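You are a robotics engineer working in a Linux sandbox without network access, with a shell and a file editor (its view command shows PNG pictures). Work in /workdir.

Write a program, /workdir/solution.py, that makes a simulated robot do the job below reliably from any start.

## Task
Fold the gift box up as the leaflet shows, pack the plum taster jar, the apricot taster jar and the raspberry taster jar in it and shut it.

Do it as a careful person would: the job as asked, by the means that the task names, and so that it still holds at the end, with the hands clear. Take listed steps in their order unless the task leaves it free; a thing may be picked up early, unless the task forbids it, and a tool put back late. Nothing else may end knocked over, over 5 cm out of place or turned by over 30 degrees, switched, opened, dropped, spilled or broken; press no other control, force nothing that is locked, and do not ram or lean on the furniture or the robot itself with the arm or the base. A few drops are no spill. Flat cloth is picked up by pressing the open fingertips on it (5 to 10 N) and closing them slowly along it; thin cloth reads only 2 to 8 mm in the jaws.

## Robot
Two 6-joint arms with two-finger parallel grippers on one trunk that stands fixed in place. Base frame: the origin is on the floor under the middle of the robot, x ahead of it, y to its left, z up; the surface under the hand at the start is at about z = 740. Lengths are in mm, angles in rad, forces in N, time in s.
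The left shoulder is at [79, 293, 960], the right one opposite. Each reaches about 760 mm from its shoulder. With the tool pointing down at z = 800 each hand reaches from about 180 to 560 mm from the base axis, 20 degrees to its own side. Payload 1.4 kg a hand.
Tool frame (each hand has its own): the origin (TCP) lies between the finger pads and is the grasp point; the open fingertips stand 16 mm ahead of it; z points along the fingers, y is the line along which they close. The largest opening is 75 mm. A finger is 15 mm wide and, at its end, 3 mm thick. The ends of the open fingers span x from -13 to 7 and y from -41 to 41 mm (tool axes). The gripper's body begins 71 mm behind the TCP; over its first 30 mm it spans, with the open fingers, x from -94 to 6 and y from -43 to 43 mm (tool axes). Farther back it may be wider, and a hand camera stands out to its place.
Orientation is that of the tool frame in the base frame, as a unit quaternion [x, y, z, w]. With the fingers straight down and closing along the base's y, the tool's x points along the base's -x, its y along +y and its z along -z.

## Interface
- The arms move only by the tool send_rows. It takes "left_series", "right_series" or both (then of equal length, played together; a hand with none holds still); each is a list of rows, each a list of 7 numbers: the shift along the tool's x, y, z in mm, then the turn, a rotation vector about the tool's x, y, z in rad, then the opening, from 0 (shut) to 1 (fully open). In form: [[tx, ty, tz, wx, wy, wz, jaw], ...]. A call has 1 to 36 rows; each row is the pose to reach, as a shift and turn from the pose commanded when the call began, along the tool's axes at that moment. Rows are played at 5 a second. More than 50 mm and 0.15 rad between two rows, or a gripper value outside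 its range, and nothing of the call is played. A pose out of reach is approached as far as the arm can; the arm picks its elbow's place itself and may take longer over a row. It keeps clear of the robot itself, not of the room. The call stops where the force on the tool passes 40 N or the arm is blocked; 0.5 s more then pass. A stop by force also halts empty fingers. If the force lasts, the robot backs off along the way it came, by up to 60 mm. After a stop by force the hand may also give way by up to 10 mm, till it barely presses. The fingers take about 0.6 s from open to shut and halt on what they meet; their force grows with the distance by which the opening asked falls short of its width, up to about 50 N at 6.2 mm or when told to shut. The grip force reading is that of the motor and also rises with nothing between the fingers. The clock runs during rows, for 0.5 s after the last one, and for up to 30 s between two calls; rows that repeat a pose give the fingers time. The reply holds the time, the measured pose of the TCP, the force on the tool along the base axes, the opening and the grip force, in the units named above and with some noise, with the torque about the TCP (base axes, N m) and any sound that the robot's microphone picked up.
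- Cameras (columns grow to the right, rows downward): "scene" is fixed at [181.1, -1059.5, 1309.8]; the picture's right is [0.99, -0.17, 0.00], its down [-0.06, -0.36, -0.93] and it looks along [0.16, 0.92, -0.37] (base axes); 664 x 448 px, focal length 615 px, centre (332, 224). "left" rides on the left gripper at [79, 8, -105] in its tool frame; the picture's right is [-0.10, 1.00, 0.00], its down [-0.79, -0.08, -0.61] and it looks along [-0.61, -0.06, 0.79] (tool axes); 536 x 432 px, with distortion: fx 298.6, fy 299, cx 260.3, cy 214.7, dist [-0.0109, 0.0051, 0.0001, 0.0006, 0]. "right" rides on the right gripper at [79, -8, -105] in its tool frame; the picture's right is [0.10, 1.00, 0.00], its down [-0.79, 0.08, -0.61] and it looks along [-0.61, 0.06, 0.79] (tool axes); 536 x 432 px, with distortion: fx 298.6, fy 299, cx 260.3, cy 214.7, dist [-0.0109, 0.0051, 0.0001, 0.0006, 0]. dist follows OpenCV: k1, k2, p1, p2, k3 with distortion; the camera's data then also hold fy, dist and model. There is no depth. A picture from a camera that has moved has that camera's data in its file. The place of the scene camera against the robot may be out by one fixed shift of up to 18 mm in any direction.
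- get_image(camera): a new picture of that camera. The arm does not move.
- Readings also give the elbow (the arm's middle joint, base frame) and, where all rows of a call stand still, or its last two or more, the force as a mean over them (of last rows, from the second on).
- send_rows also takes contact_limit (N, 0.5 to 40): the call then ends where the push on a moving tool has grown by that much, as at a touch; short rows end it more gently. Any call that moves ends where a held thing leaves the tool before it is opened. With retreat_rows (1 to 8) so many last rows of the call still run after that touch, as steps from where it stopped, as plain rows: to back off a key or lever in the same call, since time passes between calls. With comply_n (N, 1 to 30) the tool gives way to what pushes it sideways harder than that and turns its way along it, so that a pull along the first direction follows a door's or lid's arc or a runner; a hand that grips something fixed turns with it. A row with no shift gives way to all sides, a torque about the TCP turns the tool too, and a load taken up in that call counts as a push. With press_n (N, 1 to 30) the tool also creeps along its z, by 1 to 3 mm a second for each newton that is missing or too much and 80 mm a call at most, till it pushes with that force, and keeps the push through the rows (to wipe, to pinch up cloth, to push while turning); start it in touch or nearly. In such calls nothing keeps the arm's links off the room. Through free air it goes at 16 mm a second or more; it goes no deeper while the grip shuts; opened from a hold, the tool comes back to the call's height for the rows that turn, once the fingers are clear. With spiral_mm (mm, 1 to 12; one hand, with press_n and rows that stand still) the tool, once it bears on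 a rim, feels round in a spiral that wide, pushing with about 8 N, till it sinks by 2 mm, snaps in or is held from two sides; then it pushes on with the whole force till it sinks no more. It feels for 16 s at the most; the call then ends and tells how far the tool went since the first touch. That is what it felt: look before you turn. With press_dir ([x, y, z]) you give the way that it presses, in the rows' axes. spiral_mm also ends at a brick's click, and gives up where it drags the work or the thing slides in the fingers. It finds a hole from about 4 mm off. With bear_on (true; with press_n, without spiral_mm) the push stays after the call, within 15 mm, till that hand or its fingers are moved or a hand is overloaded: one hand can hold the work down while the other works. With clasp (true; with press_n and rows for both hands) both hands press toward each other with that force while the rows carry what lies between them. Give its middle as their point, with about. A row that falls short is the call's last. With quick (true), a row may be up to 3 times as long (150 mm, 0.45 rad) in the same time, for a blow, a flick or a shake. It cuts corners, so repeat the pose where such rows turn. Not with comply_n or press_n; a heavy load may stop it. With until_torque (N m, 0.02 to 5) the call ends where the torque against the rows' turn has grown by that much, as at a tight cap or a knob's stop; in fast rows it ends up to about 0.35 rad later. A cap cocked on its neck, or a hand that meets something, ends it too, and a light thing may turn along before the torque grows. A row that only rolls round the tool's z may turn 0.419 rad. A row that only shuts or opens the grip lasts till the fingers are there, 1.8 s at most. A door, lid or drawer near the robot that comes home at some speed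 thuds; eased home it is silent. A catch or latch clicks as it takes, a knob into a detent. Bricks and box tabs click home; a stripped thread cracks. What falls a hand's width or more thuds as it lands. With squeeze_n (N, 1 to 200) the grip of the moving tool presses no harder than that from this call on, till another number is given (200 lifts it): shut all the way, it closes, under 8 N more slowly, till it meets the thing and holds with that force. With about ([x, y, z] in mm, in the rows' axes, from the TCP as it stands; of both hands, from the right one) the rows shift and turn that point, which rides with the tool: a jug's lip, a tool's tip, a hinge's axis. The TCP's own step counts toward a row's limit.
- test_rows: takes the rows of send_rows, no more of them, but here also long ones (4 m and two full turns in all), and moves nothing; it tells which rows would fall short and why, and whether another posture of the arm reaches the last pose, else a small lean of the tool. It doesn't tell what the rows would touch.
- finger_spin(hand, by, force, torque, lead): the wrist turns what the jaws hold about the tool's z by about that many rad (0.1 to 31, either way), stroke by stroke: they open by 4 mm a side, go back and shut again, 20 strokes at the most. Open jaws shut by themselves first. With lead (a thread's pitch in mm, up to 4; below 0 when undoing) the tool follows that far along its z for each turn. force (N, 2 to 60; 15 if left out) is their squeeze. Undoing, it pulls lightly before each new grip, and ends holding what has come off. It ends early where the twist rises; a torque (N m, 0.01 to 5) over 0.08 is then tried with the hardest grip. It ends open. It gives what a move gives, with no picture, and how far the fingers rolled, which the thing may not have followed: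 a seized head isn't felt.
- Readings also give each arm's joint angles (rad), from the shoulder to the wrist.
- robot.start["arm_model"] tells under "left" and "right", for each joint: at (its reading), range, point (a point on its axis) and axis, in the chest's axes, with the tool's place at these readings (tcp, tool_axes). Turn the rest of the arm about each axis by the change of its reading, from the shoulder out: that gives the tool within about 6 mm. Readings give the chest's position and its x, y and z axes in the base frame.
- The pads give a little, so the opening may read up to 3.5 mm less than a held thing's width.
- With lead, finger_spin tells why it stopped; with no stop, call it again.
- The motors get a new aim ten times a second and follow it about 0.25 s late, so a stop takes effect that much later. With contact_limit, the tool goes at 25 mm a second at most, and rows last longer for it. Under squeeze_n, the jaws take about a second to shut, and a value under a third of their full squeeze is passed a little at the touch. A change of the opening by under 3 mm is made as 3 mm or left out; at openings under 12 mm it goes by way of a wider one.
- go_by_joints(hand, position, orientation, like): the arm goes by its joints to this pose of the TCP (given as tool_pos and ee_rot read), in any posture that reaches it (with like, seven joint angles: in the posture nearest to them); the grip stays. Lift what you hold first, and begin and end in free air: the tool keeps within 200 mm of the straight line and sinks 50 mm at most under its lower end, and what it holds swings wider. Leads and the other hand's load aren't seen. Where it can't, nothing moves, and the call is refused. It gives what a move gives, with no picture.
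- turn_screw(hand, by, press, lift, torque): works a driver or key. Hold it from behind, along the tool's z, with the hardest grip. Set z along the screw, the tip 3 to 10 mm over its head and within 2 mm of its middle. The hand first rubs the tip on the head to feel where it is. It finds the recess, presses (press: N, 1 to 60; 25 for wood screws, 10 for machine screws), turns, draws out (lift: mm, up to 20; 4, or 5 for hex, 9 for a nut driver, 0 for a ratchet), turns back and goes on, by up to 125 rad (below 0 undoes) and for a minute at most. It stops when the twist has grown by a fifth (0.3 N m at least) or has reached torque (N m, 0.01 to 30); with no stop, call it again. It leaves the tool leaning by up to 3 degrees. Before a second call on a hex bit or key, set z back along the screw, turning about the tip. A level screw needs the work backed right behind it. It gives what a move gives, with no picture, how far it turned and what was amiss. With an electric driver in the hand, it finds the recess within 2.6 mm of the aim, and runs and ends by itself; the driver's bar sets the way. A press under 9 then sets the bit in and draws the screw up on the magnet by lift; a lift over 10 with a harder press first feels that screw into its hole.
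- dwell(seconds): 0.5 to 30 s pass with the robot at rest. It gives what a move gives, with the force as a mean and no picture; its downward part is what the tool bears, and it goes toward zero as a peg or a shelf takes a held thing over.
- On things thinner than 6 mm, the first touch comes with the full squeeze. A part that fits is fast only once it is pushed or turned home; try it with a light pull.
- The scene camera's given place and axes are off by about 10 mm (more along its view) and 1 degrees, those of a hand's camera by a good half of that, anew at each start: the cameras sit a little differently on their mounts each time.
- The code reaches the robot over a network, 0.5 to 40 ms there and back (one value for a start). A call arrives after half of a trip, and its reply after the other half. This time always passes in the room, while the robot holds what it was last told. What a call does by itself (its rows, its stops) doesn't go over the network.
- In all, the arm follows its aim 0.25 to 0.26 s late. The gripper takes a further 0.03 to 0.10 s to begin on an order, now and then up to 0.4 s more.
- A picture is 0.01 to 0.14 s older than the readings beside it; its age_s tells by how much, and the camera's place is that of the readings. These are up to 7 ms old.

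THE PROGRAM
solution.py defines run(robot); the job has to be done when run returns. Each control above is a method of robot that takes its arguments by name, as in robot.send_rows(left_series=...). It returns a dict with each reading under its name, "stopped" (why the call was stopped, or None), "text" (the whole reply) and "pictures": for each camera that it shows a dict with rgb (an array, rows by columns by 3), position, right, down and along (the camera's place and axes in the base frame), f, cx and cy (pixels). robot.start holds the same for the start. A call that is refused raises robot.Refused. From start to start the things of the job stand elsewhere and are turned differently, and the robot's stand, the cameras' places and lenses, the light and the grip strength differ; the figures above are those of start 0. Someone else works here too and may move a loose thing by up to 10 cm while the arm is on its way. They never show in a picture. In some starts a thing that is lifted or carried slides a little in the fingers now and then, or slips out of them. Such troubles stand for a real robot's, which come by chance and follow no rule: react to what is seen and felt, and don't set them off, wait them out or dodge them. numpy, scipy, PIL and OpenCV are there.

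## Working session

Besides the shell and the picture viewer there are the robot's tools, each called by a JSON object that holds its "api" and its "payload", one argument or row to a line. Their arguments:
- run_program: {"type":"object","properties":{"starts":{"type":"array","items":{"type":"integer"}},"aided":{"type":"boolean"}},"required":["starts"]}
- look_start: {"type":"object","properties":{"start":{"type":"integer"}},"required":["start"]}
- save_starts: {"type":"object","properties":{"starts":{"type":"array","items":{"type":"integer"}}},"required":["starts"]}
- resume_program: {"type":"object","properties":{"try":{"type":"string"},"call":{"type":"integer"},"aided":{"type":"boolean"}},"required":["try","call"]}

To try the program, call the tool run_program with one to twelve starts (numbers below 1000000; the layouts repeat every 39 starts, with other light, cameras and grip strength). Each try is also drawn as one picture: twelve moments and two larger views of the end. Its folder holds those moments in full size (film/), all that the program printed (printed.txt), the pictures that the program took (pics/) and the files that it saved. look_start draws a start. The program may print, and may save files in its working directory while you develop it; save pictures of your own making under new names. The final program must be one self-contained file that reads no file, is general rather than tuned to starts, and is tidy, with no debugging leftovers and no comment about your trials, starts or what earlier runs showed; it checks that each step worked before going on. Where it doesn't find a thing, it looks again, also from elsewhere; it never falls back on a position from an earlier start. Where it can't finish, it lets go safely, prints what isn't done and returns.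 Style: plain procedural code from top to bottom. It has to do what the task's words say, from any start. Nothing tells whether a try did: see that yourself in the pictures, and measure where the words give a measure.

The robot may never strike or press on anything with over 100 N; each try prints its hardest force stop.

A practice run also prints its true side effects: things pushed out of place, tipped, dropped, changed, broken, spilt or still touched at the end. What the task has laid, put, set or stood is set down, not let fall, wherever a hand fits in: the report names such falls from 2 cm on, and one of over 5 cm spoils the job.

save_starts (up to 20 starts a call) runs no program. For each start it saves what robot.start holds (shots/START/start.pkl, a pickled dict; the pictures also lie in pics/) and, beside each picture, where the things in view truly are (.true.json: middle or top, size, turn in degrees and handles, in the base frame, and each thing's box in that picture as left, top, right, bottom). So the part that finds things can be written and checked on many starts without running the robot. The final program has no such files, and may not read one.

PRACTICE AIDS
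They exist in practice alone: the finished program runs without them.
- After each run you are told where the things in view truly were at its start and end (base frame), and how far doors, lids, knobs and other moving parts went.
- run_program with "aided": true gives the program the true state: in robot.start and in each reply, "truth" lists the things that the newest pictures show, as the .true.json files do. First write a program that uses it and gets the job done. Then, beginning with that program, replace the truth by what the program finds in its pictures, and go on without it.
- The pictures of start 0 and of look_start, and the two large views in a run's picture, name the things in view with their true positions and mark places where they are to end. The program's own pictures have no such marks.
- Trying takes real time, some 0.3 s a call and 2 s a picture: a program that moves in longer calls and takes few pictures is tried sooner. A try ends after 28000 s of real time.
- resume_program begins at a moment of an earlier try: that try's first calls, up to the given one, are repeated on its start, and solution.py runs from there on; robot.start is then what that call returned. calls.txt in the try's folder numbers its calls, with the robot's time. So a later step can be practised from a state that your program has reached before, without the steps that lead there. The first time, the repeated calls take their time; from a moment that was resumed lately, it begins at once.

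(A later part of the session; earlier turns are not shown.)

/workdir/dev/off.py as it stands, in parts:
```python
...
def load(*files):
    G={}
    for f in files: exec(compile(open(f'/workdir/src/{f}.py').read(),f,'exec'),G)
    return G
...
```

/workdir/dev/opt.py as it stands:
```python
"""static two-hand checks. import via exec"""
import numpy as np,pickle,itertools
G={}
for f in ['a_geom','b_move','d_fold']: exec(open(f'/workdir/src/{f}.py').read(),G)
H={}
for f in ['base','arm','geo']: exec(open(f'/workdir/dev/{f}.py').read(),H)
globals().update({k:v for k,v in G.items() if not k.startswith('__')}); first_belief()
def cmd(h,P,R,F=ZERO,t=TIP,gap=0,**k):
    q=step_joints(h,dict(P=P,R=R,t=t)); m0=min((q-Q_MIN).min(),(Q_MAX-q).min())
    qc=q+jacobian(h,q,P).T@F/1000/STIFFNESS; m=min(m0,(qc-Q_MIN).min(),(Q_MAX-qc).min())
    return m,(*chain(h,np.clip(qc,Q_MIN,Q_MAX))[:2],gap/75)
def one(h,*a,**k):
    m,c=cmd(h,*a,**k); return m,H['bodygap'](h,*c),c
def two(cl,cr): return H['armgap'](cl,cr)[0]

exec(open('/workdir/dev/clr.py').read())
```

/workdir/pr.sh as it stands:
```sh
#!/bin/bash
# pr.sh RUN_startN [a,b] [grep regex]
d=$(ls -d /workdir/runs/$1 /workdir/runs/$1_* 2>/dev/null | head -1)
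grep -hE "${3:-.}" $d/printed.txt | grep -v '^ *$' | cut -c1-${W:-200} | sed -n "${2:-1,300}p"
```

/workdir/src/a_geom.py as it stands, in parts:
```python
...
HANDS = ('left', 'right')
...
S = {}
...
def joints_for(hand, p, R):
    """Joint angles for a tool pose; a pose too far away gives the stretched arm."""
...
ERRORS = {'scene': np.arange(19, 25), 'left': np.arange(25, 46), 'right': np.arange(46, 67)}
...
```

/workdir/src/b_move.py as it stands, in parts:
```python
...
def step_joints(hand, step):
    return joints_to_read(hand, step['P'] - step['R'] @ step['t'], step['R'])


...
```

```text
truly, at the end (base frame, mm): gift box middle [263.0, 39.0, 742.0], turned -129.0 degrees; plum taster jar middle [286.0, 20.0, 762.0], turned 117.0 degrees; gift box inside top [267.0, 37.0, 743.0], turned -129.0 degrees; apricot taster jar middle [279.0, 79.0, 762.0], turned 101.0 degrees; raspberry taster jar middle [236.0, 13.0, 762.0], turned -93.0 degrees; gift box left lid wing middle [353.0, 95.0, 849.0], turned to 47.9 degrees (shut 90.0, open 0.0); gift box left wall top middle [324.0, 113.0, 797.0], turned to 94.1 degrees (shut 90.0, open 0.0); gift box left outer wall middle [326.0, 115.0, 769.0], turned to 89.5 degrees (shut 90.0, open 0.0); gift box left inner wall middle [321.0, 110.0, 769.0], turned to 85.1 degrees (shut 90.0, open 0.0); gift box tuck flap middle [279.0, 26.0, 902.0], turned to 83.5 degrees (shut 90.0, open 0.0); gift box right lid wing middle [230.0, -46.0, 849.0], turned to 89.7 degrees (shut 90.0, open 0.0); gift box front wall middle [222.0, 74.0, 769.0], turned to 90.0 degrees (shut 90.0, open 0.0); gift box lid middle [301.0, 8.0, 849.0], turned to 3.6 degrees (shut 90.0, open 0.0); gift box right wall top middle [203.0, -34.0, 797.0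], turned to 93.3 degrees (shut 90.0, open 0.0); gift box right outer wall middle [201.0, -37.0, 769.0], turned to 89.5 degrees (shut 90.0, open 0.0); gift box right inner wall middle [205.0, -31.0, 769.0], turned to 85.9 degrees (shut 90.0, open 0.0)
truly, parts that move: gift box front wall turns from 90 (shut) to 0 (open) degrees: 0 at the start, 0 to 148.2 on the way, 90 at the end; gift box lid turns from 90 (shut) to 0 (open) degrees: -0 at the start, -5.5 to 28.3 on the way, 3.6 at the end; gift box right front ear turns from 90 (shut) to 0 (open) degrees: -0 at the start, -25.2 to 171.8 on the way, 89.4 at the end; gift box back wall turns from 90 (shut) to 0 (open) degrees: -0 at the start, -0.1 to 149.8 on the way, 90.8 at the end; gift box left lid wing turns from 90 (shut) to 0 (open) degrees: 0 at the start, 0 to 118 on the way, 47.9 at the end; gift box left back ear turns from 90 (shut) to 0 (open) degrees: 0 at the start, -28.9 to 164 on the way, 89.5 at the end; gift box tuck flap turns from 90 (shut) to 0 (open) degrees: -0 at the start, -0 to 140.3 on the way, 83.5 at the end; gift box right outer wall turns from 90 (shut) to 0 (open) degrees: -0 at the start, -0.1 to 92.5 on the way, 89.5 at the end

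start 68: the program ran to its end; ended at 800 s after 387 calls; force stops 0; side effects: none; picture: runs/081_start68/film.png
truly, at the start (base frame, mm): gift box middle [366.0, -143.0, 741.0], turned -14.0 degrees; plum taster jar middle [290.0, 290.0, 758.0], turned 126.0 degrees; gift box inside top [367.0, -140.0, 743.0], turned -14.0 degrees; apricot taster jar middle [431.0, 185.0, 758.0], turned -68.0 degrees; raspberry taster jar middle [385.0, -362.0, 758.0], turned -81.0 degrees; gift box left lid wing middle [302.0, 40.0, 741.0], turned to 0.0 degrees (shut 90.0, open 0.0); gift box left back ear middle [271.0, -37.0, 741.0], turned to 0.0 degrees (shut 90.0, open 0.0); gift box front wall middle [346.0, -222.0, 741.0], turned to 0.0 degrees (shut 90.0, open 0.0); gift box lid middle [406.0, 13.0, 741.0], turned to -0.0 degrees (shut 90.0, open 0.0); gift box tuck flap middle [425.0, 87.0, 741.0], turned to -0.0 degrees (shut 90.0, open 0.0); gift box left front ear middle [231.0, -192.0, 741.0], turned to -0.0 degrees (shut 90.0, open 0.0); gift box left wall top middle [214.0, -105.0, 741.0], turned to 0.0 degrees (shut 90.0, open 0.0); gift box left outer wall middle [244.0, -112.0, 741.0], turned to -0.0 degrees (shut 90.0, open 0.0); gift box back wall middle [386.0, -64.0, 741.0], turned to -0.0 degrees (shut 90.0, open 0.0); gift box left inner wall middle [185.0, -97.0, 741.0], turned to 0.0 degrees (shut 90.0, open 0.0); gift box right front ear middle [461.0, -250.0, 741.0], turned to -0.0 degrees (shut 90.0, open 0.0)
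truly, at the end (base frame, mm): gift box right wall top middle [454.0, -120.0, 796.0], turned to 93.9 degrees (shut 90.0, open 0.0); gift box right outer wall middle [455.0, -123.0, 769.0], turned to 89.5 degrees (shut 90.0, open 0.0); gift box right inner wall middle [454.0, -116.0, 769.0], turned to 85.4 degrees (shut 90.0, open 0.0); gift box left wall top middle [449.0, 71.0, 796.0], turned to 94.1 degrees (shut 90.0, open 0.0); gift box left outer wall middle [449.0, 74.0, 769.0], turned to 89.5 degrees (shut 90.0, open 0.0); gift box left inner wall middle [449.0, 67.0, 769.0], turned to 85.1 degrees (shut 90.0, open 0.0); gift box left lid wing middle [450.0, 62.0, 774.0], turned to 90.0 degrees (shut 90.0, open 0.0); gift box front wall middle [397.0, -26.0, 769.0], turned to 89.1 degrees (shut 90.0, open 0.0); gift box tuck flap middle [400.0, -26.0, 768.0], turned to 88.4 degrees (shut 90.0, open 0.0); gift box lid middle [452.0, -25.0, 794.0], turned to 91.1 degrees (shut 90.0, open 0.0); gift box back wall middle [505.0, -23.0, 769.0], turned to 91.4 degrees (shut 90.0, open 0.0)
truly, parts that move: gift box left lid wing turns from 90 (shut) to 0 (open) degrees: 0 at the start, 0 to 172 on the way, 90 at the end; gift box left back ear turns from 90 (shut) to 0 (open) degrees: 0 at the start, -30 to 163.3 on the way, 89.5 at the end; gift box front wall turns from 90 (shut) to 0 (open) degrees: 0 at the start, 0 to 148.5 on the way, 89.1 at the end; gift box lid turns from 90 (shut) to 0 (open) degrees: -0 at the start, -8.3 to 91.2 on the way, 91.1 at the end; gift box tuck flap turns from 90 (shut) to 0 (open) degrees: -0 at the start, -0.1 to 132.4 on the way, 88.4 at the end; gift box left front ear turns from 90 (shut) to 0 (open) degrees: -0 at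 the start, -26.2 to 167.3 on the way, 89.5 at the end; gift box left wall top turns from 90 (shut) to 0 (open) degrees: 0 at the start, 0 to 99 on the way, 94.1 at the end; gift box left outer wall turns from 90 (shut) to 0 (open) degrees: -0 at the start, -0.2 to 90.4 on the way, 89.5 at the end

start 52: the program ran to its end; ended at 800 s after 383 calls; force stops 0; side effects: none; picture: runs/081_start52/film.png
truly, at the start (base frame, mm): gift box middle [435.0, -146.0, 741.0], turned 109.0 degrees; plum taster jar middle [462.0, 177.0, 758.0], turned -95.0 degrees; gift box inside top [431.0, -147.0, 743.0], turned 109.0 degrees; apricot taster jar middle [533.0, 252.0, 758.0], turned -120.0 degrees; raspberry taster jar middle [390.0, -498.0, 758.0], turned 41.0 degrees; gift box lid middle [282.0, -198.0, 741.0], turned to -0.0 degrees (shut 90.0, open 0.0); gift box back wall middle [358.0, -172.0, 741.0], turned to -0.0 degrees (shut 90.0, open 0.0); gift box left lid wing middle [316.0, -300.0, 741.0], turned to 0.0 degrees (shut 90.0, open 0.0); gift box left back ear middle [398.0, -284.0, 741.0], turned to 0.0 degrees (shut 90.0, open 0.0); gift box right inner wall middle [374.0, 31.0, 741.0], turned to 0.0 degrees (shut 90.0, open 0.0); gift box tuck flap middle [210.0, -223.0, 741.0], turned to -0.0 degrees (shut 90.0, open 0.0); gift box right wall top middle [384.0, 3.0, 741.0], turned to 0.0 degrees (shut 90.0, open 0.0); gift box right back ear middle [321.0, -60.0, 741.0], turned to 0.0 degrees (shut 90.0, open 0.0); gift box right outer wall middle [394.0, -27.0, 741.0], turned to -0.0 degrees (shut 90.0, open 0.0); gift box right lid wing middle [247.0, -97.0, 741.0], turned to 0.0 degrees (shut 90.0, open 0.0); gift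 box left outer wall middle [476.0, -265.0, 741.0], turned to -0.0 degrees (shut 90.0, open 0.0)
truly, at the end (base frame, mm): gift box left wall top middle [452.0, 104.0, 796.0], turned to 94.3 degrees (shut 90.0, open 0.0); gift box left outer wall middle [452.0, 107.0, 769.0], turned to 89.5 degrees (shut 90.0, open 0.0); gift box right wall top middle [452.0, -87.0, 796.0], turned to 94.1 degrees (shut 90.0, open 0.0); gift box left inner wall middle [452.0, 100.0, 769.0], turned to 84.9 degrees (shut 90.0, open 0.0); gift box left lid wing middle [452.0, 95.0, 774.0], turned to 90.0 degrees (shut 90.0, open 0.0); gift box right outer wall middle [452.0, -90.0, 769.0], turned to 89.5 degrees (shut 90.0, open 0.0); gift box right inner wall middle [452.0, -83.0, 769.0], turned to 85.2 degrees (shut 90.0, open 0.0); gift box right lid wing middle [453.0, -79.0, 774.0], turned to 89.8 degrees (shut 90.0, open 0.0); gift box front wall middle [398.0, 8.0, 769.0], turned to 89.1 degrees (shut 90.0, open 0.0); gift box tuck flap middle [401.0, 8.0, 768.0], turned to 88.4 degrees (shut 90.0, open 0.0); gift box lid middle [453.0, 8.0, 794.0], turned to 91.2 degrees (shut 90.0, open 0.0); gift box back wall middle [506.0, 9.0, 769.0], turned to 91.4 degrees (shut 90.0, open 0.0)
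truly, parts that move: gift box lid turns from 90 (shut) to 0 (open) degrees: -0 at the start, -6.1 to 91.2 on the way, 91.2 at the end; gift box back wall turns from 90 (shut) to 0 (open) degrees: -0 at the start, -0 to 150.5 on the way, 91.4 at the end; gift box left lid wing turns from 90 (shut) to 0 (open) degrees: 0 at the start, -1 to 172 on the way, 90 at the end; gift box left back ear turns from 90 (shut) to 0 (open) degrees: 0 at the start, -31.2 to 163.9 on the way, 89.5 at the end; gift box right inner wall turns from 90 (shut) to 0 (open) degrees: 0 at the start, 0 to 111.3 on the way, 85.2 at the end; gift box tuck flap turns from 90 (shut) to 0 (open) degrees: -0 at the start, -0 to 128.1 on the way, 88.4 at the end; gift box right wall top turns from 90 (shut) to 0 (open) degrees: 0 at the start, -0.1 to 94.7 on the way, 94.1 at the end; gift box right back ear turns from 90 (shut) to 0 (open) degrees: 0 at the start, -31.2 to 162.9 on the way, 89.5 at the end

start 56: the program ran to its end; ended at 850 s after 424 calls; force stops 1, the hardest at 40 N; side effects: none; picture: runs/081_start56/film.png
truly, at the start (base frame, mm): gift box middle [345.0, -7.0, 741.0], turned -55.0 degrees; plum taster jar middle [534.0, 294.0, 758.0], turned 43.0 degrees; gift box inside top [348.0, -4.0, 743.0], turned -55.0 degrees; apricot taster jar middle [459.0, 232.0, 758.0], turned -54.0 degrees; raspberry taster jar middle [475.0, -265.0, 758.0], turned -67.0 degrees; gift box front wall middle [278.0, -53.0, 741.0], turned to 0.0 degrees (shut 90.0, open 0.0); gift box left front ear middle [211.0, 45.0, 741.0], turned to -0.0 degrees (shut 90.0, open 0.0); gift box right front ear middle [347.0, -150.0, 741.0], turned to -0.0 degrees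 (shut 90.0, open 0.0); gift box left outer wall middle [273.0, 97.0, 741.0], turned to -0.0 degrees (shut 90.0, open 0.0); gift box left back ear middle [343.0, 136.0, 741.0], turned to 0.0 degrees (shut 90.0, open 0.0); gift box left wall top middle [255.0, 122.0, 741.0], turned to 0.0 degrees (shut 90.0, open 0.0); gift box right outer wall middle [417.0, -110.0, 741.0], turned to -0.0 degrees (shut 90.0, open 0.0); gift box left inner wall middle [238.0, 147.0, 741.0], turned to 0.0 degrees (shut 90.0, open 0.0); gift box back wall middle [412.0, 40.0, 741.0], turned to -0.0 degrees (shut 90.0, open 0.0); gift box right wall top middle [435.0, -135.0, 741.0], turned to 0.0 degrees (shut 90.0, open 0.0); gift box left lid wing middle [417.0, 174.0, 741.0], turned to 0.0 degrees (shut 90.0, open 0.0)
truly, at the end (base frame, mm): gift box right wall top middle [446.0, -119.0, 796.0], turned to 93.3 degrees (shut 90.0, open 0.0); gift box right outer wall middle [446.0, -123.0, 769.0], turned to 89.5 degrees (shut 90.0, open 0.0); gift box right lid wing middle [446.0, -111.0, 774.0], turned to 89.5 degrees (shut 90.0, open 0.0); gift box right inner wall middle [446.0, -116.0, 769.0], turned to 85.9 degrees (shut 90.0, open 0.0); gift box left wall top middle [438.0, 71.0, 796.0], turned to 93.5 degrees (shut 90.0, open 0.0); gift box left outer wall middle [438.0, 74.0, 769.0], turned to 89.5 degrees (shut 90.0, open 0.0); gift box left inner wall middle [438.0, 67.0, 769.0], turned to 85.8 degrees (shut 90.0, open 0.0); gift box left lid wing middle [438.0, 63.0, 774.0], turned to 89.9 degrees (shut 90.0, open 0.0); gift box front wall middle [387.0, -27.0, 769.0], turned to 89.1 degrees (shut 90.0, open 0.0); gift box tuck flap middle [390.0, -26.0, 768.0], turned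 to 88.4 degrees (shut 90.0, open 0.0); gift box lid middle [442.0, -24.0, 794.0], turned to 91.2 degrees (shut 90.0, open 0.0); gift box back wall middle [495.0, -22.0, 769.0], turned to 91.4 degrees (shut 90.0, open 0.0)
truly, parts that move: gift box front wall turns from 90 (shut) to 0 (open) degrees: 0 at the start, 0 to 150.8 on the way, 89.1 at the end; gift box left front ear turns from 90 (shut) to 0 (open) degrees: -0 at the start, -31.5 to 170.1 on the way, 89.5 at the end; gift box right front ear turns from 90 (shut) to 0 (open) degrees: -0 at the start, -31.5 to 166.8 on the way, 89.5 at the end; gift box left outer wall turns from 90 (shut) to 0 (open) degrees: -0 at the start, -0.2 to 90.4 on the way, 89.5 at the end; gift box left back ear turns from 90 (shut) to 0 (open) degrees: 0 at the start, -29.2 to 163 on the way, 89.5 at the end; gift box left wall top turns from 90 (shut) to 0 (open) degrees: 0 at the start, -0.1 to 99.1 on the way, 93.5 at the end; gift box right outer wall turns from 90 (shut) to 0 (open) degrees: -0 at the start, -0.2 to 91.4 on the way, 89.5 at the end; gift box left inner wall turns from 90 (shut) to 0 (open) degrees: 0 at the start, -0.2 to 105.2 on the way, 85.8 at the end
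```

```bash
cd /workdir; python3 sm.py 081 | grep -A6 -E "start(40|41|50|64|56) " | grep -E "start(40|41|50|64|56) |STOP|Not done|out of" | cut -c1-520; echo; ./pr.sh 081_start40 | sed -n '/fold_wings/,$p' | cut -c1-200
```

```text
== 081_start40 |find_ever#0 |clear_the#10 Pr Pl |place_bla#41 d d |raise_lon#62 pr pl lll fbwl ffwr |turn_box#138 cbl |fold_ears#147 pl pr lfse rfse dwir dwir |fold_side#211 rrs rrs rlwt lrs lrs llwt |pack_jars#285 pl Pl pl Pl r Pl pr Pr |fold_wing#351 fwhr fwhl |shut_box#371 slr slr slr
     Not done: shutting the lid
== 081_start41 |find_ever#0 |clear_the#10 Pr! Pr Pl Pl |place_bla#65 d d d |raise_lon#95 pr pr pl lll fbwl ffwr fbwl |turn_box#192 cbl |fold_ears#201 pl pr lfse rfse dwir |fold_side#254 rrs rrs rrs rrs rrs rrs rrs HALT
     #715 STOP row 9 (right hand): the force on the tool passed its limit at 40 N (t
     Not done: rolling the side walls over, packing the jars, folding the lid's wings, shutting the lid
== 081_start50 |find_ever#0 |clear_the#10 Pl Pr Pl |place_bla#62 d d d d |raise_lon#103 pl pr llr fbwr ffwl |turn_box#179 cbr |fold_ears#188 pl pr lfse rfse dwir |fold_side#241 rrs rrs rlwt lrs lrs llwt |pack_jars#315 pr Pr pl Pl pr pr pr pr pr pr pr pr
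     #65 STOP row 4 (right hand): the force on the tool passed its limit at 40 N (t
     Not done: packing the jars, folding the lid's wings, shutting the lid
== 081_start56 |find_ever#0 |clear_the#10 Pl Pr Pl |place_bla#54 d d |raise_lon#74 pr HALT pl lll fbwl ffwr |turn_box#156 cbl |fold_ears#165 pl pr lfse rfse dwir |fold_side#218 rrs rrs rlwt lrs lrs llwt |pack_jars#300 pl Pl pl Pl r Pl pr Pr r Pr |fold_wing#378 fwhr fwhl |shut_box#398 slr
     #101 STOP row 17 (right hand): the force on the tool passed its limit at 40 N (
== 081_start64 |find_ever#0 |clear_the#10 Pl Pr! Pl Pr |place_bla#65 d d |raise_lon#84 pl pr llr fbwr ffwl |turn_box#160 cbr |fold_ears#169 pl pr lfse rfse dwir |fold_side#225 rrs rrs rlwt lrs lrs llwt |pack_jars#348 pl Pl pl Pl pr Pr |fold_wing#402 fwhr fwhl |shut_box#422 slr slr HALT slr HALT
     #316 STOP row 1 (right hand): the force on the tool passed its limit at 40 N (t
     Not done: shutting the lid

#351 === fold_wings t=717 real=851
#351 > fold_wing_held r
#352 hold l tip[-37 -27 39] err[0 -3 2] op0 ajar=[429 14 761]
#353 50 r tip[113 29 95] err[0 1 -4] op0 back=91 lid=5 rw=39 ajar=[430 14 761]
#354 wing r tip[56 59 107] err[3 9 8] op0 back=87 lid=-7 rw=172
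#360 seen 753 de[-1.3 -1.1 -0.4] | back=89 lid=-1 rw=90
#361 > fold_wing_held l
#362 hold r tip[38 -26 38] err[3 -2 1] op0 ajar=[431 14 761] rjar=[435 -56 761]
#363 50 l tip[-113 27 97] err[0 -1 -2] op0 back=91 lid=5 lw=42 rjar=[436 -56 761]
#364 wing l tip[-56 57 103] err[-3 8 4] op0 back=88 lid=-6 lw=172
#370 seen 724 de[-1.2 -1.1 -0.4] | lid=-1 lw=90 rjar=[437 -56 761]
#371 === shut_box t=776 real=928
#371 > shut_lid r
#373 pinch l tip[-38 52 179] err[0 0 -5] op2 box=[456 -18 -87]
#374 folded l tip[-36 34 163] err[2 -2 -1] op2 lid=2 tuck=81
#375 on 0.9 r tip[69 22 165] err[31 2 1] op45 box=[460 -9 -85] pjar=[475 -10 761] ajar=[435 22 761] rjar=[442 -47 761]
#377 alone 0.3 r tip[52 28 161] err[14 7 -3] op45 box=[467 8 -80] back=90 lid=7 tuck=85 pjar=[482 8 761] ajar=[439 37 761] rjar=[453 -32 761]
#379 closed 0.2 r tip[53 29 142] err[15 8 -12] op30 box=[467 11 -79] lid=12 tuck=112 rw=86 pjar=[482 13 761] ajar=[438 39 761] rjar=[454 -30 761]
#380 v 0.3 r tip[53 28 141] err[15 4 -5] op30 ajar=[438 40 761]
#380 r82 in4.0 0.3 r tip[53 28 141] err[15 4 -5] op30
#382 look 92 [463.6 -15.1 -78.3] 33 130 box=[459 26 -79] lid=5 tuck=63 rw=95 pjar=[477 26 761] ajar=[431 53 761] rjar=[450 -19 761]
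#382 10 45 r74 m180 0.0 r tip[53 2 109] err[7 -22 -26] op28
#384 look 91 [464.1 -13.2 -78.4] 70 130 box=[456 30 -79] rw=90 pjar=[473 30 761] ajar=[428 58 761] rjar=[446 -15 761]
#384 57 70 r80 m100 0.0 r tip[42 -21 84] err[2 -8 -16] op28
#385 opened 0.1 r tip[43 -29 59] err[5 -14 -19] op55
#386 shut r tip[33 -33 40] err[-5 -13 -17] op56
#391 seen 777 de[-1.3 -2.1 -0.4] tuck+51 GROSS | pjar=[473 29 761]
#394 > shut_lid r
#396 over 0.0 r tip[55 10 77] err[17 -44 -53] op49 box=[442 73 -70] pjar=[462 72 761] ajar=[412 95 761] rjar=[440 22 761]
#397 v 0.0 r tip[47 32 105] err[9 -5 -25] op30 box=[439 81 -69] pjar=[460 79 761] ajar=[410 102 761] rjar=[439 29 761]
#397 r54 in3.5 0.0 r tip[47 32 105] err[9 -5 -25] op30
#399 look 45 [442.9 57.1 -69.7] 58 130
#399 36 61 r81 m180 0.0 r tip[77 -17 96] err[7 -19 -24] op30
#401 look 138 [438.1 74.3 -69.4] 83 130
#401 72 75 r80 m100 0.0 r tip[62 -23 77] err[6 -1 -4] op30
#402 opened 0.1 r tip[45 -15 72] err[7 0 -6] op54 box=[427 80 -74] lid=0 rw=99 pjar=[448 76 761] ajar=[400 103 761] rjar=[422 28 761]
#403 shut r tip[45 -14 56] err[7 6 -1] op54 box=[426 79 -75] front=87 rw=106 rt=93 pjar=[446 76 762] ajar=[399 103 762] rjar=[421 27 762]
#408 seen 874 de[-0.3 -3.2 -0.2] | box=[420 77 -77] front=89 lid=2 rw=90 pjar=[440 72 761] ajar=[394 102 761] rjar=[412 25 761]
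#409 > shut_lid r
#411 pinch l tip[-40 32 173] err[-2 -1 0] op2
#412 folded l tip[-38 29 164] err[0 -2 -1] op2 box=[420 77 -76] tuck=83 ajar=[394 101 761] rjar=[413 24 761]
#413 on 0.1 r tip[84 -26 117] err[46 -47 -47] op47 box=[421 85 -75] rw=111 pjar=[441 80 762] ajar=[394 109 762] rjar=[415 32 762]
#415 alone 0.1 r tip[70 -34 90] err[32 -55 -74] op47 box=[421 118 -67] lid=5 tuck=79 rw=90 pjar=[443 114 761] ajar=[392 136 761] rjar=[421 62 761]
#416 closed 0.0 r tip[69 -24 83] err[31 -46 -71] op29 box=[420 120 -67] lid=7 tuck=77 pjar=[441 117 761] ajar=[391 139 761] rjar=[420 64 761]
#417 v 0.1 r tip[66 -24 81] err[28 -49 -64] op29 box=[419 123 -67] pjar=[441 120 761] ajar=[390 141 761] rjar=[420 67 761]
#417 r53 in3.5 0.1 r tip[66 -24 81] err[28 -49 -64] op29
#419 look 14 [417.5 73.3 -76.5] 88 130 box=[418 130 -65] lid=5 tuck=63 pjar=[440 127 761] ajar=[388 148 761] rjar=[420 73 761]
#419 72 88 r84 m180 0.0 r tip[46 -30 59] err[8 -11 -22] op29
#420 opened 0.0 r tip[48 -29 59] err[10 -14 -19] op56
#421 shut r tip[67 -68 7] err[29 -48 -50] op56
#426 seen 815 de[1.1 -3.2 -0.5] | box=[419 130 -65] pjar=[441 128 761] ajar=[390 148 761] rjar=[422 74 761]
Not done: shutting the lid
#427 end real=1088
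```

```bash
cd /workdir; cat src/dbg.py | cut -c1-220; cat state.sh; cat src/on.py src/x16.py; grep -c . runs/081_start40/printed.txt; ls runs/081_start40 runs/081_start40/film
```

```text
# ---- dev only
import pickle, json, base64, zlib, time, traceback
np.set_printoptions(precision=1,suppress=True,linewidth=200)
T={}; LOG=[]; LIVE=[]; N=[0]; STATES={}; QUIET=[1]; CHEAT=[0]; STAGE=[0]
TN={'front':'front wall','back':'back wall','lid':'lid','tuck':'tuck flap'}
for _s in ('left ','right '): TN.update({_s+'front ear':_s+'front ear',_s+'back ear':_s+'back ear',_s+'wing':_s+'lid wing',_s+'outer':_s+'outer wall',_s+'top':_s+'wall top',_s+'inner':_s+'inner wall'})
class Spy:
    def __init__(s,r): s.r=r; s.start=r.start; s.Refused=r.Refused; s.note(r.start)
    def note(s,r):
        if r.get('truth'):
            LIVE[:]=[t['name'] for t in r['truth']]
            for t in r['truth']: T[t['name']]=t; SEEN.add(t['name'])
        return r
    def __getattr__(s,k):
        def f(**a):
            N[0]+=1; return s.note(getattr(s.r,k)(**a))
        return f
SEEN=set()
def mark():
    if 'dry' not in S and 'aim' in S: STATES[N[0]]=zlib.compress(pickle.dumps(({k:v for k,v in S.items() if k not in('robot','reply')},dict(T,_time=S['reply']['time']),N[0],STAGE[0])))
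def tang(n): return T.get('gift box '+TN[n],{}).get('now',0)
def tpose(): b=T['gift box']; return V(*b['centre'][:2],b['yaw'])
def tjars(): return {k[0]:V(*t['centre'][:2],TABLE) for k,t in T.items() if 'jar' in k and 'foot_top_z' in t}
def short(n): return ''.join(w[0] for w in n.split()) if ' ' in n else n
SHOWN={}; PEEK=[]; PEEK0=[]
def side_cam():
    go('left', to(spot('left', -10, 190, 110), rz(-80) @ tool(0, 30), 75, ZERO, TIP, v=45), to()); PEEK[:]=['left']
def st(tag='',h=None):
    if 'dry' in S:
        if tag[:3] in ('===','goa','dra') and not h: print(tag)
        return
    if tag[:3]=='===': STAGE[0]=[f.__name__ for f,_ in STEPS].index(tag[4:]); mark(); tag+=f" t={S['reply']['time']:.0f} real={time.time()-T0:.0f}"
    if PEEK and h and tag[:4]!='   !':
        for c in PEEK: _snap(c)
    s=f"#{N[0]} {tag}"
    if h:
        d=S['aim'][h]
        s+=f" {h[0]} tip{np.round(in_box(at(h))).astype(int)} err{np.round((at(h)-d['P'])@box_axes()).astype(int)} op{opening(h):.0f}"
    if 'gift box' in T:
        now={'box':f"{tpose()}",'tilt':f"{T['gift box']['tilt']}"}
        now.update({short(n):f"{tang(n):.0f}" for n in CREASES})
        now.update({k[0]+'jar':f"{np.array(t['centre']).astype(int)}"+(f"t{t['tilt']}" if t['tilt'] else '') for k,t in T.items() if 'jar' in k and 'foot_top_z' in t})
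            o=SHOWN.get(k,'0')
            if v!=o and not (k not in('box','tilt') and 'jar' not in k and abs(float(v)-float(o))<2): s+=f" {k}={v}"; SHOWN[k]=v
    if S['reply'].get('stopped'): s+=' STOP '+S['reply']['stopped'][11:80]
    for k in S['reply']:
        if 'out of reach' in k: s+=' SHORT '+k[:5]+str(S['reply'][k])[:80]
        if 'sound' in k or 'heard' in k: s+=f" SOUND {S['reply'][k]}"
    print(re.sub(r'\[ ','[',re.sub(r'\.? +',' ',s)).replace('.]',']'))
def overlay(view,x=None):
    x=S['x'] if x is None else x
    im=np.clip(view['rgb'][...,::-1]*1.4,0,255).astype(np.uint8); cam=camera_on_box(view,x)
    for n,(R,t) in folded(x[FOLDS]).items():
        P=(RIMS[n][0]+1.5*UP)@R.T+t
        for u in project(cam,P[(P-cam['C'])@cam['R'][:,2]>20]): cv2.circle(im,tuple(np.round(u*4).astype(int).tolist()),3,(0,0,255),-1,cv2.LINE_AA,2)
    return im
def slim(v): return {k:v[k] for k in ('camera','rgb','lens','q') if k in v}
def entry(kind,views,**k):
    return dict(k,kind=kind,n=N[0],views=[slim(v) for v in views],S=pickle.loads(pickle.dumps({k:v for k,v in S.items() if k in('x','cov','near','far')})),truth={n:dict(t) for n,t in T.items()},live=set(SEEN))
_pf=pictures_from
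def pictures_from(w):
    SEEN.clear(); return _pf(w)
_fb=find_box
def find_box(views,expected):
    e=entry('box',views,expected=dict(expected)); hits=_fb(views,expected); e['after']=S['x'].copy(); LOG.append(e)
    if 'gift box' not in T: st(f"seen {hits} {S['x'][:3]} "+' '.join(f"{short(n)}~{fold(n):.0f}" for n in expected)); return hits
    d=S['x'][:3]-tpose(); d[2]=wrap(d[2])
    bad={n:fold(n)-tang(n) for n in CREASES if 'gift box '+TN[n] in SEEN and abs(fold(n)-tang(n))>=3}
    gross=norm(d[:2])>6 or abs(d[2])>2.5 or any(abs(v)>8 and n in expected for n,v in bad.items())
    st(f"seen {hits} de{d} "+' '.join(f"{short(n)}{v:+.0f}" for n,v in bad.items())+(' GROSS' if gross else '')+' |')
    if gross and CHEAT[0] and len(LOG)>2:
        loosen(BOX,V(2,2,.7),tpose())
        for n in bad: loosen(FOLD[n],2,tang(n))
    return hits
_fj=find_jars
def find_jars(views):
    J=_fj(views); LOG.append(entry('jars',views[-1])); tj=tjars()
    st('jars '+' '.join(f"{j[:2]}"+(f"e{min(norm(j-t) for t in tj.values()):.0f}" if tj else '') for j in J)); return J
_fn=find_jar_near
def find_jar_near(view,place):
    LOG.append(entry('near',[view],place=place)); return _fn(view,place)
_move=move
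def move(plans,**k):
    mark(); ok=_move(plans,**k)
    if not ok: st('   !',list(plans)[0])
    return ok
_att=attempt
def attempt(action,*args,**k):
    st('> '+' '.join(a.__name__ if callable(a) else a[0] if isinstance(a,str) else '' for a in (action,*args)).replace('with_box_held ','')); return _att(action,*args,**k)
_wd=withdraw
def withdraw(): st('HALT'); _wd()
_snap=snap
def snap(c): mark(); return _snap(c)
def save():
    pickle.dump(LOG,open('log.pkl','wb')); mark(); pickle.dump(STATES,open('states.pkl','wb'))
T0=time.time(); job=run
def run(robot):
    try: job(Spy(robot))
    finally:
        if 'dry' not in S:
            st(f'end real={time.time()-T0:.0f}'); save()
            if QUIET[0]: print(' '*3200)
def wake4(robot):
    def off(c):
        s=c[0]; e=sum(norm(s['sent'][h][0]-V(*robot.start[h+'_tool_pos'])) for h in HANDS)
        tr={t['name']:t for t in robot.start.get('truth',[])}
        return e/10+abs(c[1].get('_time',robot.start['time'])-robot.start['time'])+(20*norm(V(*tr['gift box']['centre'])-V(*c[1]['gift box']['centre'])) if 'gift box' in tr and 'gift box' in c[1] else 0)
    s,t,N[0],STAGE[0]=min((pickle.loads(zlib.decompress(base64.b64decode(x))) for x in STATE),key=off); t.pop('_time',0)
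    S.update(s,robot=robot,reply=robot.start); S.setdefault('adrift',False); T.update(t)
def go_on(first):
    for step,_ in STEPS[first:]:
        st(f'=== {step.__name__}')
        if not step(): print('Not done',step.__name__); return
    print('The box is folded, packed and shut.')
#!/bin/bash
# dev only: inline states: state.sh RUN CALL [RUN CALL ...]
python3 - "$@" <<'P'
import sys,pickle,base64,zlib,os,glob
out=[]
for run,call in zip(sys.argv[1::2],sys.argv[2::2]):
    d=(glob.glob(f'/workdir/runs/{run}')+glob.glob(f'/workdir/runs/{run}_*'))[0]
    out.append(base64.b64encode(pickle.load(open(d+'/states.pkl','rb'))[int(call)]))
open('/workdir/src/sta.py','w').write("STATE=%r\n"%out)
P
def job(robot):
    wake4(robot); go_on(STAGE[0])
def job(robot):
    wake4(robot)
    S['packed']=seated(jars_in_box(survey())); print(S['packed'])
    for seat in list(SEATS)[1:]+list(SEATS)[:1]:
        S['packed']=seated(jars_in_box(attempt(reseat,S['packed'][seat],seat))); print(S['packed'])
    go_on(8)
215
runs/081_start40:
calls.txt
film
film.png
log.pkl
pics
printed.txt
solution.py
states.pkl

runs/081_start40/film:
00_0s.png
01_53s.png
02_93s.png
03_179s.png
04_316s.png
05_406s.png
06_484s.png
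07_576s.png
08_667s.png
09_818s.png
10_855s.png
11_905s.png
```

```bash
cd /workdir; cat > /tmp/s.py <<'E'
exec(open('/workdir/dev/opt.py').read())
import zlib
np.set_printoptions(precision=3,suppress=True,linewidth=200)
st=pickle.load(open('/workdir/runs/081_start40/states.pkl','rb'))
for c in (371,374,375,377,394,396,412,413):
    if c not in st: continue
    s,t,n,_=pickle.loads(zlib.decompress(st[c])); S.update(s)
    print(c,'box',S['x'][:3])
    for h in HANDS:
        if c==371: print(h,S['x'][ERRORS[h]])
        print('  ',h,'aim q',step_joints(h,S['aim'][h]),'sent q',joints_for(h,*S['sent'][h]),S['sent'][h][0].round(),'F',S['aim'][h]['F'].round(1))
    print('  gap',two(*[(*S['sent'][h],S['aim'][h]['gap']/75) for h in HANDS]))
E
python3 /tmp/s.py; cat dev/geo.py | head -50
```

```text
371 box [453.825 -20.095 -86.378]
left [  0.002   0.013   0.009  -0.049   0.016  -0.05  -12.062  -4.423   1.966   0.002  -0.016  -0.     -0.001   0.009   0.001   0.001   0.     -0.     -0.      0.001   0.   ]
   left aim q [ 0.09  -0.012  1.976  1.221 -0.017 -0.042] sent q [ 0.094 -0.022  1.984  1.225 -0.012 -0.037] [268. 319. 948.] F [0. 0. 0.]
right [ 0.001  0.009 -0.005 -0.017 -0.025 -0.005 -8.179 -0.108 -2.082  0.004 -0.01  -0.001  0.008  0.01  -0.014  0.    -0.    -0.     0.    -0.001  0.   ]
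   right aim q [-0.074 -0.032  1.991  1.206  0.022  0.079] sent q [-0.078 -0.042  1.999  1.21   0.017  0.074] [ 268. -317.  948.] F [0. 0. 0.]
  gap 430.3255384822835
374 box [453.825 -20.095 -86.378]
   left aim q [-0.811  0.684  2.255 -1.192  0.497 -1.399] sent q [-0.815  0.721  2.28  -1.112  0.494 -1.388] [471.  34. 854.] F [ 0.  0. -4.]
   right aim q [-0.074 -0.032  1.991  1.206  0.022  0.079] sent q [-0.078 -0.042  1.999  1.21   0.017  0.074] [ 268. -317.  948.] F [0. 0. 0.]
  gap 235.63822086399722
375 box [453.825 -20.095 -86.378]
   left aim q [-0.811  0.684  2.255 -1.192  0.497 -1.399] sent q [-0.815  0.721  2.28  -1.112  0.494 -1.388] [471.  34. 854.] F [ 0.  0. -4.]
   right aim q [0.341 1.004 0.641 1.406 0.688 1.223] sent q [0.341 1.027 0.663 1.36  0.634 1.235] [513. -71. 894.] F [ 1.4  0.1 -5.5]
  gap 68.074813169608
377 box [453.825 -20.095 -86.378]
   left aim q [-0.411  0.206  1.619  1.189 -0.178 -0.68 ] sent q [-0.407  0.216  1.611  1.193 -0.183 -0.675] [356. 169. 969.] F [0. 0. 0.]
   right aim q [0.341 1.004 0.641 1.406 0.688 1.223] sent q [0.341 1.027 0.663 1.36  0.634 1.235] [513. -71. 894.] F [ 1.4  0.1 -5.5]
  gap 150.52252734280023
394 box [454.652  27.931 -79.404]
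   left aim q [ 0.094 -0.015  1.979  1.221 -0.016 -0.038] sent q [ 0.094 -0.015  1.979  1.221 -0.016 -0.038] [270. 319. 947.] F [0. 0. 0.]
   right aim q [-0.074 -0.027  1.985  1.206  0.022  0.082] sent q [-0.074 -0.027  1.985  1.206  0.022  0.082] [ 273. -316.  948.] F [0. 0. 0.]
  gap 430.6488833790978
396 box [454.652  27.931 -79.404]
   left aim q [-0.27   0.149  1.687  1.2   -0.196 -0.812] sent q [-0.274  0.159  1.679  1.204 -0.201 -0.817] [356. 215. 969.] F [0. 0. 0.]
   right aim q [0.44  1.264 0.245 1.563 0.692 1.255] sent q [0.444 1.274 0.55  1.535 0.687 1.25 ] [446. -36. 813.] F [0. 0. 0.]
  gap 172.32856417744728
412 box [419.683  73.85  -77.192]
   left aim q [-0.761  0.558  2.609 -1.406  0.622 -1.375] sent q [-0.765  0.59   2.63  -1.332  0.617 -1.365] [425. 132. 864.] F [ 0.  0. -4.]
   right aim q [-0.068 -0.022  1.981  1.205  0.022  0.084] sent q [-0.072 -0.032  1.989  1.209  0.017  0.079] [ 271. -316.  948.] F [0. 0. 0.]
  gap 303.8761502322566
413 box [419.683  73.85  -77.192]
   left aim q [-0.761  0.558  2.609 -1.406  0.622 -1.375] sent q [-0.765  0.59   2.63  -1.332  0.617 -1.365] [425. 132. 864.] F [ 0.  0. -4.]
   right aim q [0.548 1.218 0.244 1.56  0.686 1.178] sent q [0.547 1.264 0.55  1.528 0.627 1.184] [420.  -5. 814.] F [ 1.3  0.3 -5.5]
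  gap 19.482839884483585
_fi,_js,_X=pickle.load(open('/workdir/dev/spheres.pkl','rb'))
def balls(h,p,R,j):
    q=ik(h,p,R); _,_,pts,_=chain(h,q)
    R3=_rz(q[0])@_ry(q[1]+q[2]-np.pi/2); R4=R3@_ry(q[3]-np.pi/2); R5=R4@_rx(q[4])
    o=np.array([pts[3],pts[4],pts[4],p])[_fi]; A=np.array([R3,R4,R5,R])[_fi]
    c=_X[:,:3].copy(); c[:,1]+=37.5*j*_js; c[:,1]*=np.where(_js==0,SIDE[h],1)
    return o+np.einsum('sij,sj->si',A,c)
def armgap(l,r):
    a,b=balls('left',*l),balls('right',*r)
    d=np.linalg.norm(a[:,None]-b[None],axis=-1)-_X[:,3][:,None]-_X[:,3][None]
    return d.min(),np.unravel_index(d.argmin(),d.shape)
def bodygap(h,p,R,j):
    c=balls(h,p,R,j); dx=c[:,0]-157; dz=np.maximum(c[:,2]-872,779-c[:,2])
    return (np.where((dx>0)|(dz>0),np.hypot(np.maximum(dx,0),np.maximum(dz,0)),np.maximum(dx,dz))-_X[:,3]).min()
```

View /workdir/runs/081_start40/film.png

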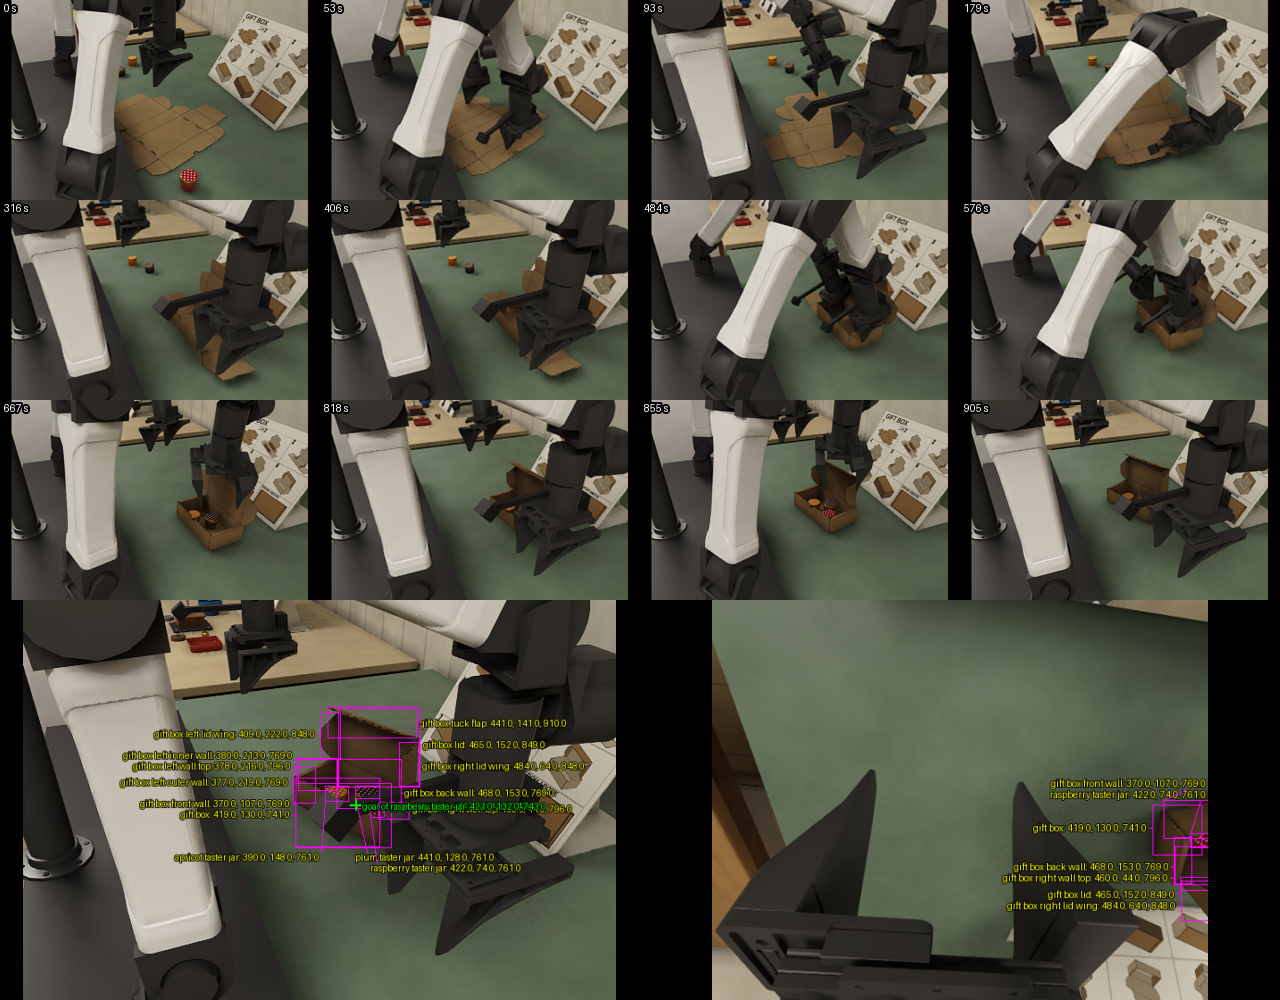

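```bash
cd /workdir; ./pr.sh 081_start64 | sed -n '/> l roll_side/,/pack_jars/p' | cut -c1-170 | head -60; ./pr.sh 081_start64 | sed -n '/fold_wings/,$p' | sed 's/ .jar=\[[^]]*\]//g' | cut -c1-200 | head -42
```

```text
#308 > l roll_side
#309 hold r tip[47 -14 1] err[2 -6 1] op0
#311 ridge l tip[-86 -7 44] err[-3 -5 -9] op34 lfe=89 lbe=89 lo=88 lt=98 li=29
#312 c l tip[-80 -5 21] err[2 -3 -1] op24 li=61
#313 pinch 12.0 l tip[-91 -3 35] err[4 -1 -1] op21 lt=93 li=68
#314 slid l tip[-95 -9 13] err[0 -13 -20] op20 lt=80 li=88
#316 ! l tip[-93 -5 17] err[0 0 0] op14 box=[435 -24 -88] lo=90 lt=71 li=104 STOP row 1 (right hand): the force on the tool passed its limit at 40 N (t
#316 open l tip[-93 -5 17] err[0 0 0] op14 STOP row 1 (right hand): the force on the tool passed its limit at 40 N (t
#318 pinch 23.8 l tip[-97 -5 26] err[-2 -3 -10] op9 box=[434 -22 -87] tilt=2 lt=74 li=106
#319 open l tip[-96 -2 34] err[-1 0 -2] op15 box=[438 -23 -89] tilt=0 lt=77 li=102
#321 pinch 35.7 l tip[-95 -2 34] err[0 0 -2] op9 box=[438 -25 -88]
#322 open l tip[-95 -2 34] err[0 0 -2] op15
#324 pinch 10.3 l tip[-95 -2 35] err[0 0 -1] op9 box=[439 -25 -88] lt=79
#325 slid l tip[-99 -10 15] err[-4 -14 -18] op9 box=[438 -24 -88] front=89 lt=84 li=96 SOUND click, click
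#327 open l tip[-96 -6 17] err[-1 -4 -2] op15 box=[439 -25 -87] back=89
#328 back l tip[-75 -6 60] err[7 -4 2] op30 box=[443 -36 -87]
#329 set l tip[-74 -10 44] err[6 -8 -7] op44 lt=95 li=86
#335 seen 731 de[0.8 5.6 0.6] lfe-10 lt-4 | box=[443 -32 -89] tuck=11
#338 > l level_wall_top
#339 hold r tip[42 -4 1] err[-3 4 1] op0 box=[442 -32 -88] lid=-4
#341 set l tip[-79 -9 39] err[1 -7 -12] op45
#347 seen 723 de[0.8 5.5 0.1] | lid=-1
#348 === pack_jars t=694 real=865
#402 === fold_wings t=777 real=963
#402 > fold_wing_held r
#403 hold l tip[-42 -26 38] err[-2 -3 1] op0
#404 50 r tip[112 27 97] err[-1 -1 -2] op0 back=91 lid=5 rw=42
#405 wing r tip[57 56 104] err[3 7 5] op0 back=88 lid=-6 rw=172
#411 seen 705 de[1 5.3 0 ] tuck+3 | lid=-1 rw=90
#412 > fold_wing_held l
#413 hold r tip[40 -25 36] err[2 -4 -1] op0
#414 50 l tip[-113 26 96] err[0 -2 -3] op0 back=91 lid=6 lw=40
#415 wing l tip[-75 60 94] err[-22 10 -5] op0 box=[449 -36 -93] back=88 lid=-4 lw=118
#421 seen 683 de[1.3 4.9 0.6] tuck+4 lw+21 GROSS | lid=-1 lw=61
#422 === shut_box t=836 real=1034
#422 > shut_lid r
#424 pinch l tip[-38 53 189] err[0 -1 4] op2 box=[452 -36 -94] tuck=17
#425 folded l tip[-38 26 163] err[0 -1 -3] op2 box=[453 -36 -93] lid=1 tuck=82
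#426 on 1.3 r tip[40 23 169] err[2 1 5] op46
#428 alone 0.9 r tip[41 24 164] err[3 2 0] op46 lid=4 tuck=89
#430 closed 2.0 r tip[42 26 142] err[4 4 -13] op27 back=90 tuck=132
#431 v 2.0 r tip[42 26 141] err[4 1 -5] op27
#431 r82 in4.0 2.0 r tip[42 26 141] err[4 1 -5] op27
#432 11 12 r77 m180 4.0 r tip[40 38 132] err[2 -1 -2] op28 lid=13
#433 24 22 r77 m155 3.4 r tip[40 26 128] err[2 4 0] op28 lid=23
#434 34 24 r77 m160 3.1 r tip[40 22 127] err[2 12 5] op28 lid=25 tuck=136
#435 36 28 r80 m217 2.6 r tip[40 16 127] err[2 9 7] op28 box=[449 -36 -95]
#436 40 29 r80 m267 3.2 r tip[40 16 126] err[2 13 9] op28 tuck=139 lw=59
#437 41 29 r79 m300 3.1 r tip[40 15 125] err[2 13 9] op28
#438 41 30 r79 m300 3.9 r tip[40 15 125] err[2 13 9] op28
#439 42 30 r79 m300 3.4 r tip[40 15 125] err[2 13 9] op28 lw=57
#440 42 30 r79 m300 3.7 r tip[40 15 125] err[2 13 9] op28
#441 42 30 r79 m300 3.3 r tip[40 15 125] err[2 13 9] op28 lw=55
#443 look 296 [451.2 -29.7 -94.1] 29 135
#443 42 30 r79 m300 3.9 r tip[41 15 125] err[1 13 9] op28
#444 42 30 r78 m300 4.1 r tip[41 15 124] err[3 14 9] op28
#445 42 30 r78 m300 4.2 r tip[41 15 124] err[3 14 9] op28 lw=53
#447 look 290 [451.3 -29.4 -94.2] 29 136
#447 42 30 r78 m300 4.0 r tip[41 15 124] err[3 14 9] op28
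#448 opened 0.9 r tip[39 6 92] err[1 21 14] op55 box=[426 -31 -101] lid=23 tuck=84 lw=51
#449 shut r tip[36 6 83] err[-2 26 26] op56 box=[430 -27 -100] lid=28 lw=49
#454 seen 810 de[0.6 4.5 0.5] lw+34 | box=[385 -30 -104] lid=14
#457 > shut_lid r
#459 over 0.1 r tip[38 42 129] err[0 -1 -1] op63 tuck=90
#460 v 55.6 r tip[37 37 130] err[-1 11 2] op45 box=[372 -26 -104] lid=-1 tuck=117
```

```bash
cd /workdir; for p in "412 -15" "430 -15" "444 -27" "456 -18" "440 15" "400 -15" "385 -15"; do echo "== $p"; python3 dry3.py 25 -B $p 2>&1 | sed -n '/fold_ears/,$p' | grep -E '!!' | cut -c1-190; done
```

```text
== 412 -15
== 430 -15
== 444 -27
== 456 -18
   !! [('withdraw', 1718), ('withdraw', 393)] {'left lim': 0.05}  array([-0.6,  0.9,  0.6,  1.3,  0.2,  0.5])
== 440 15
== 400 -15
== 385 -15
```

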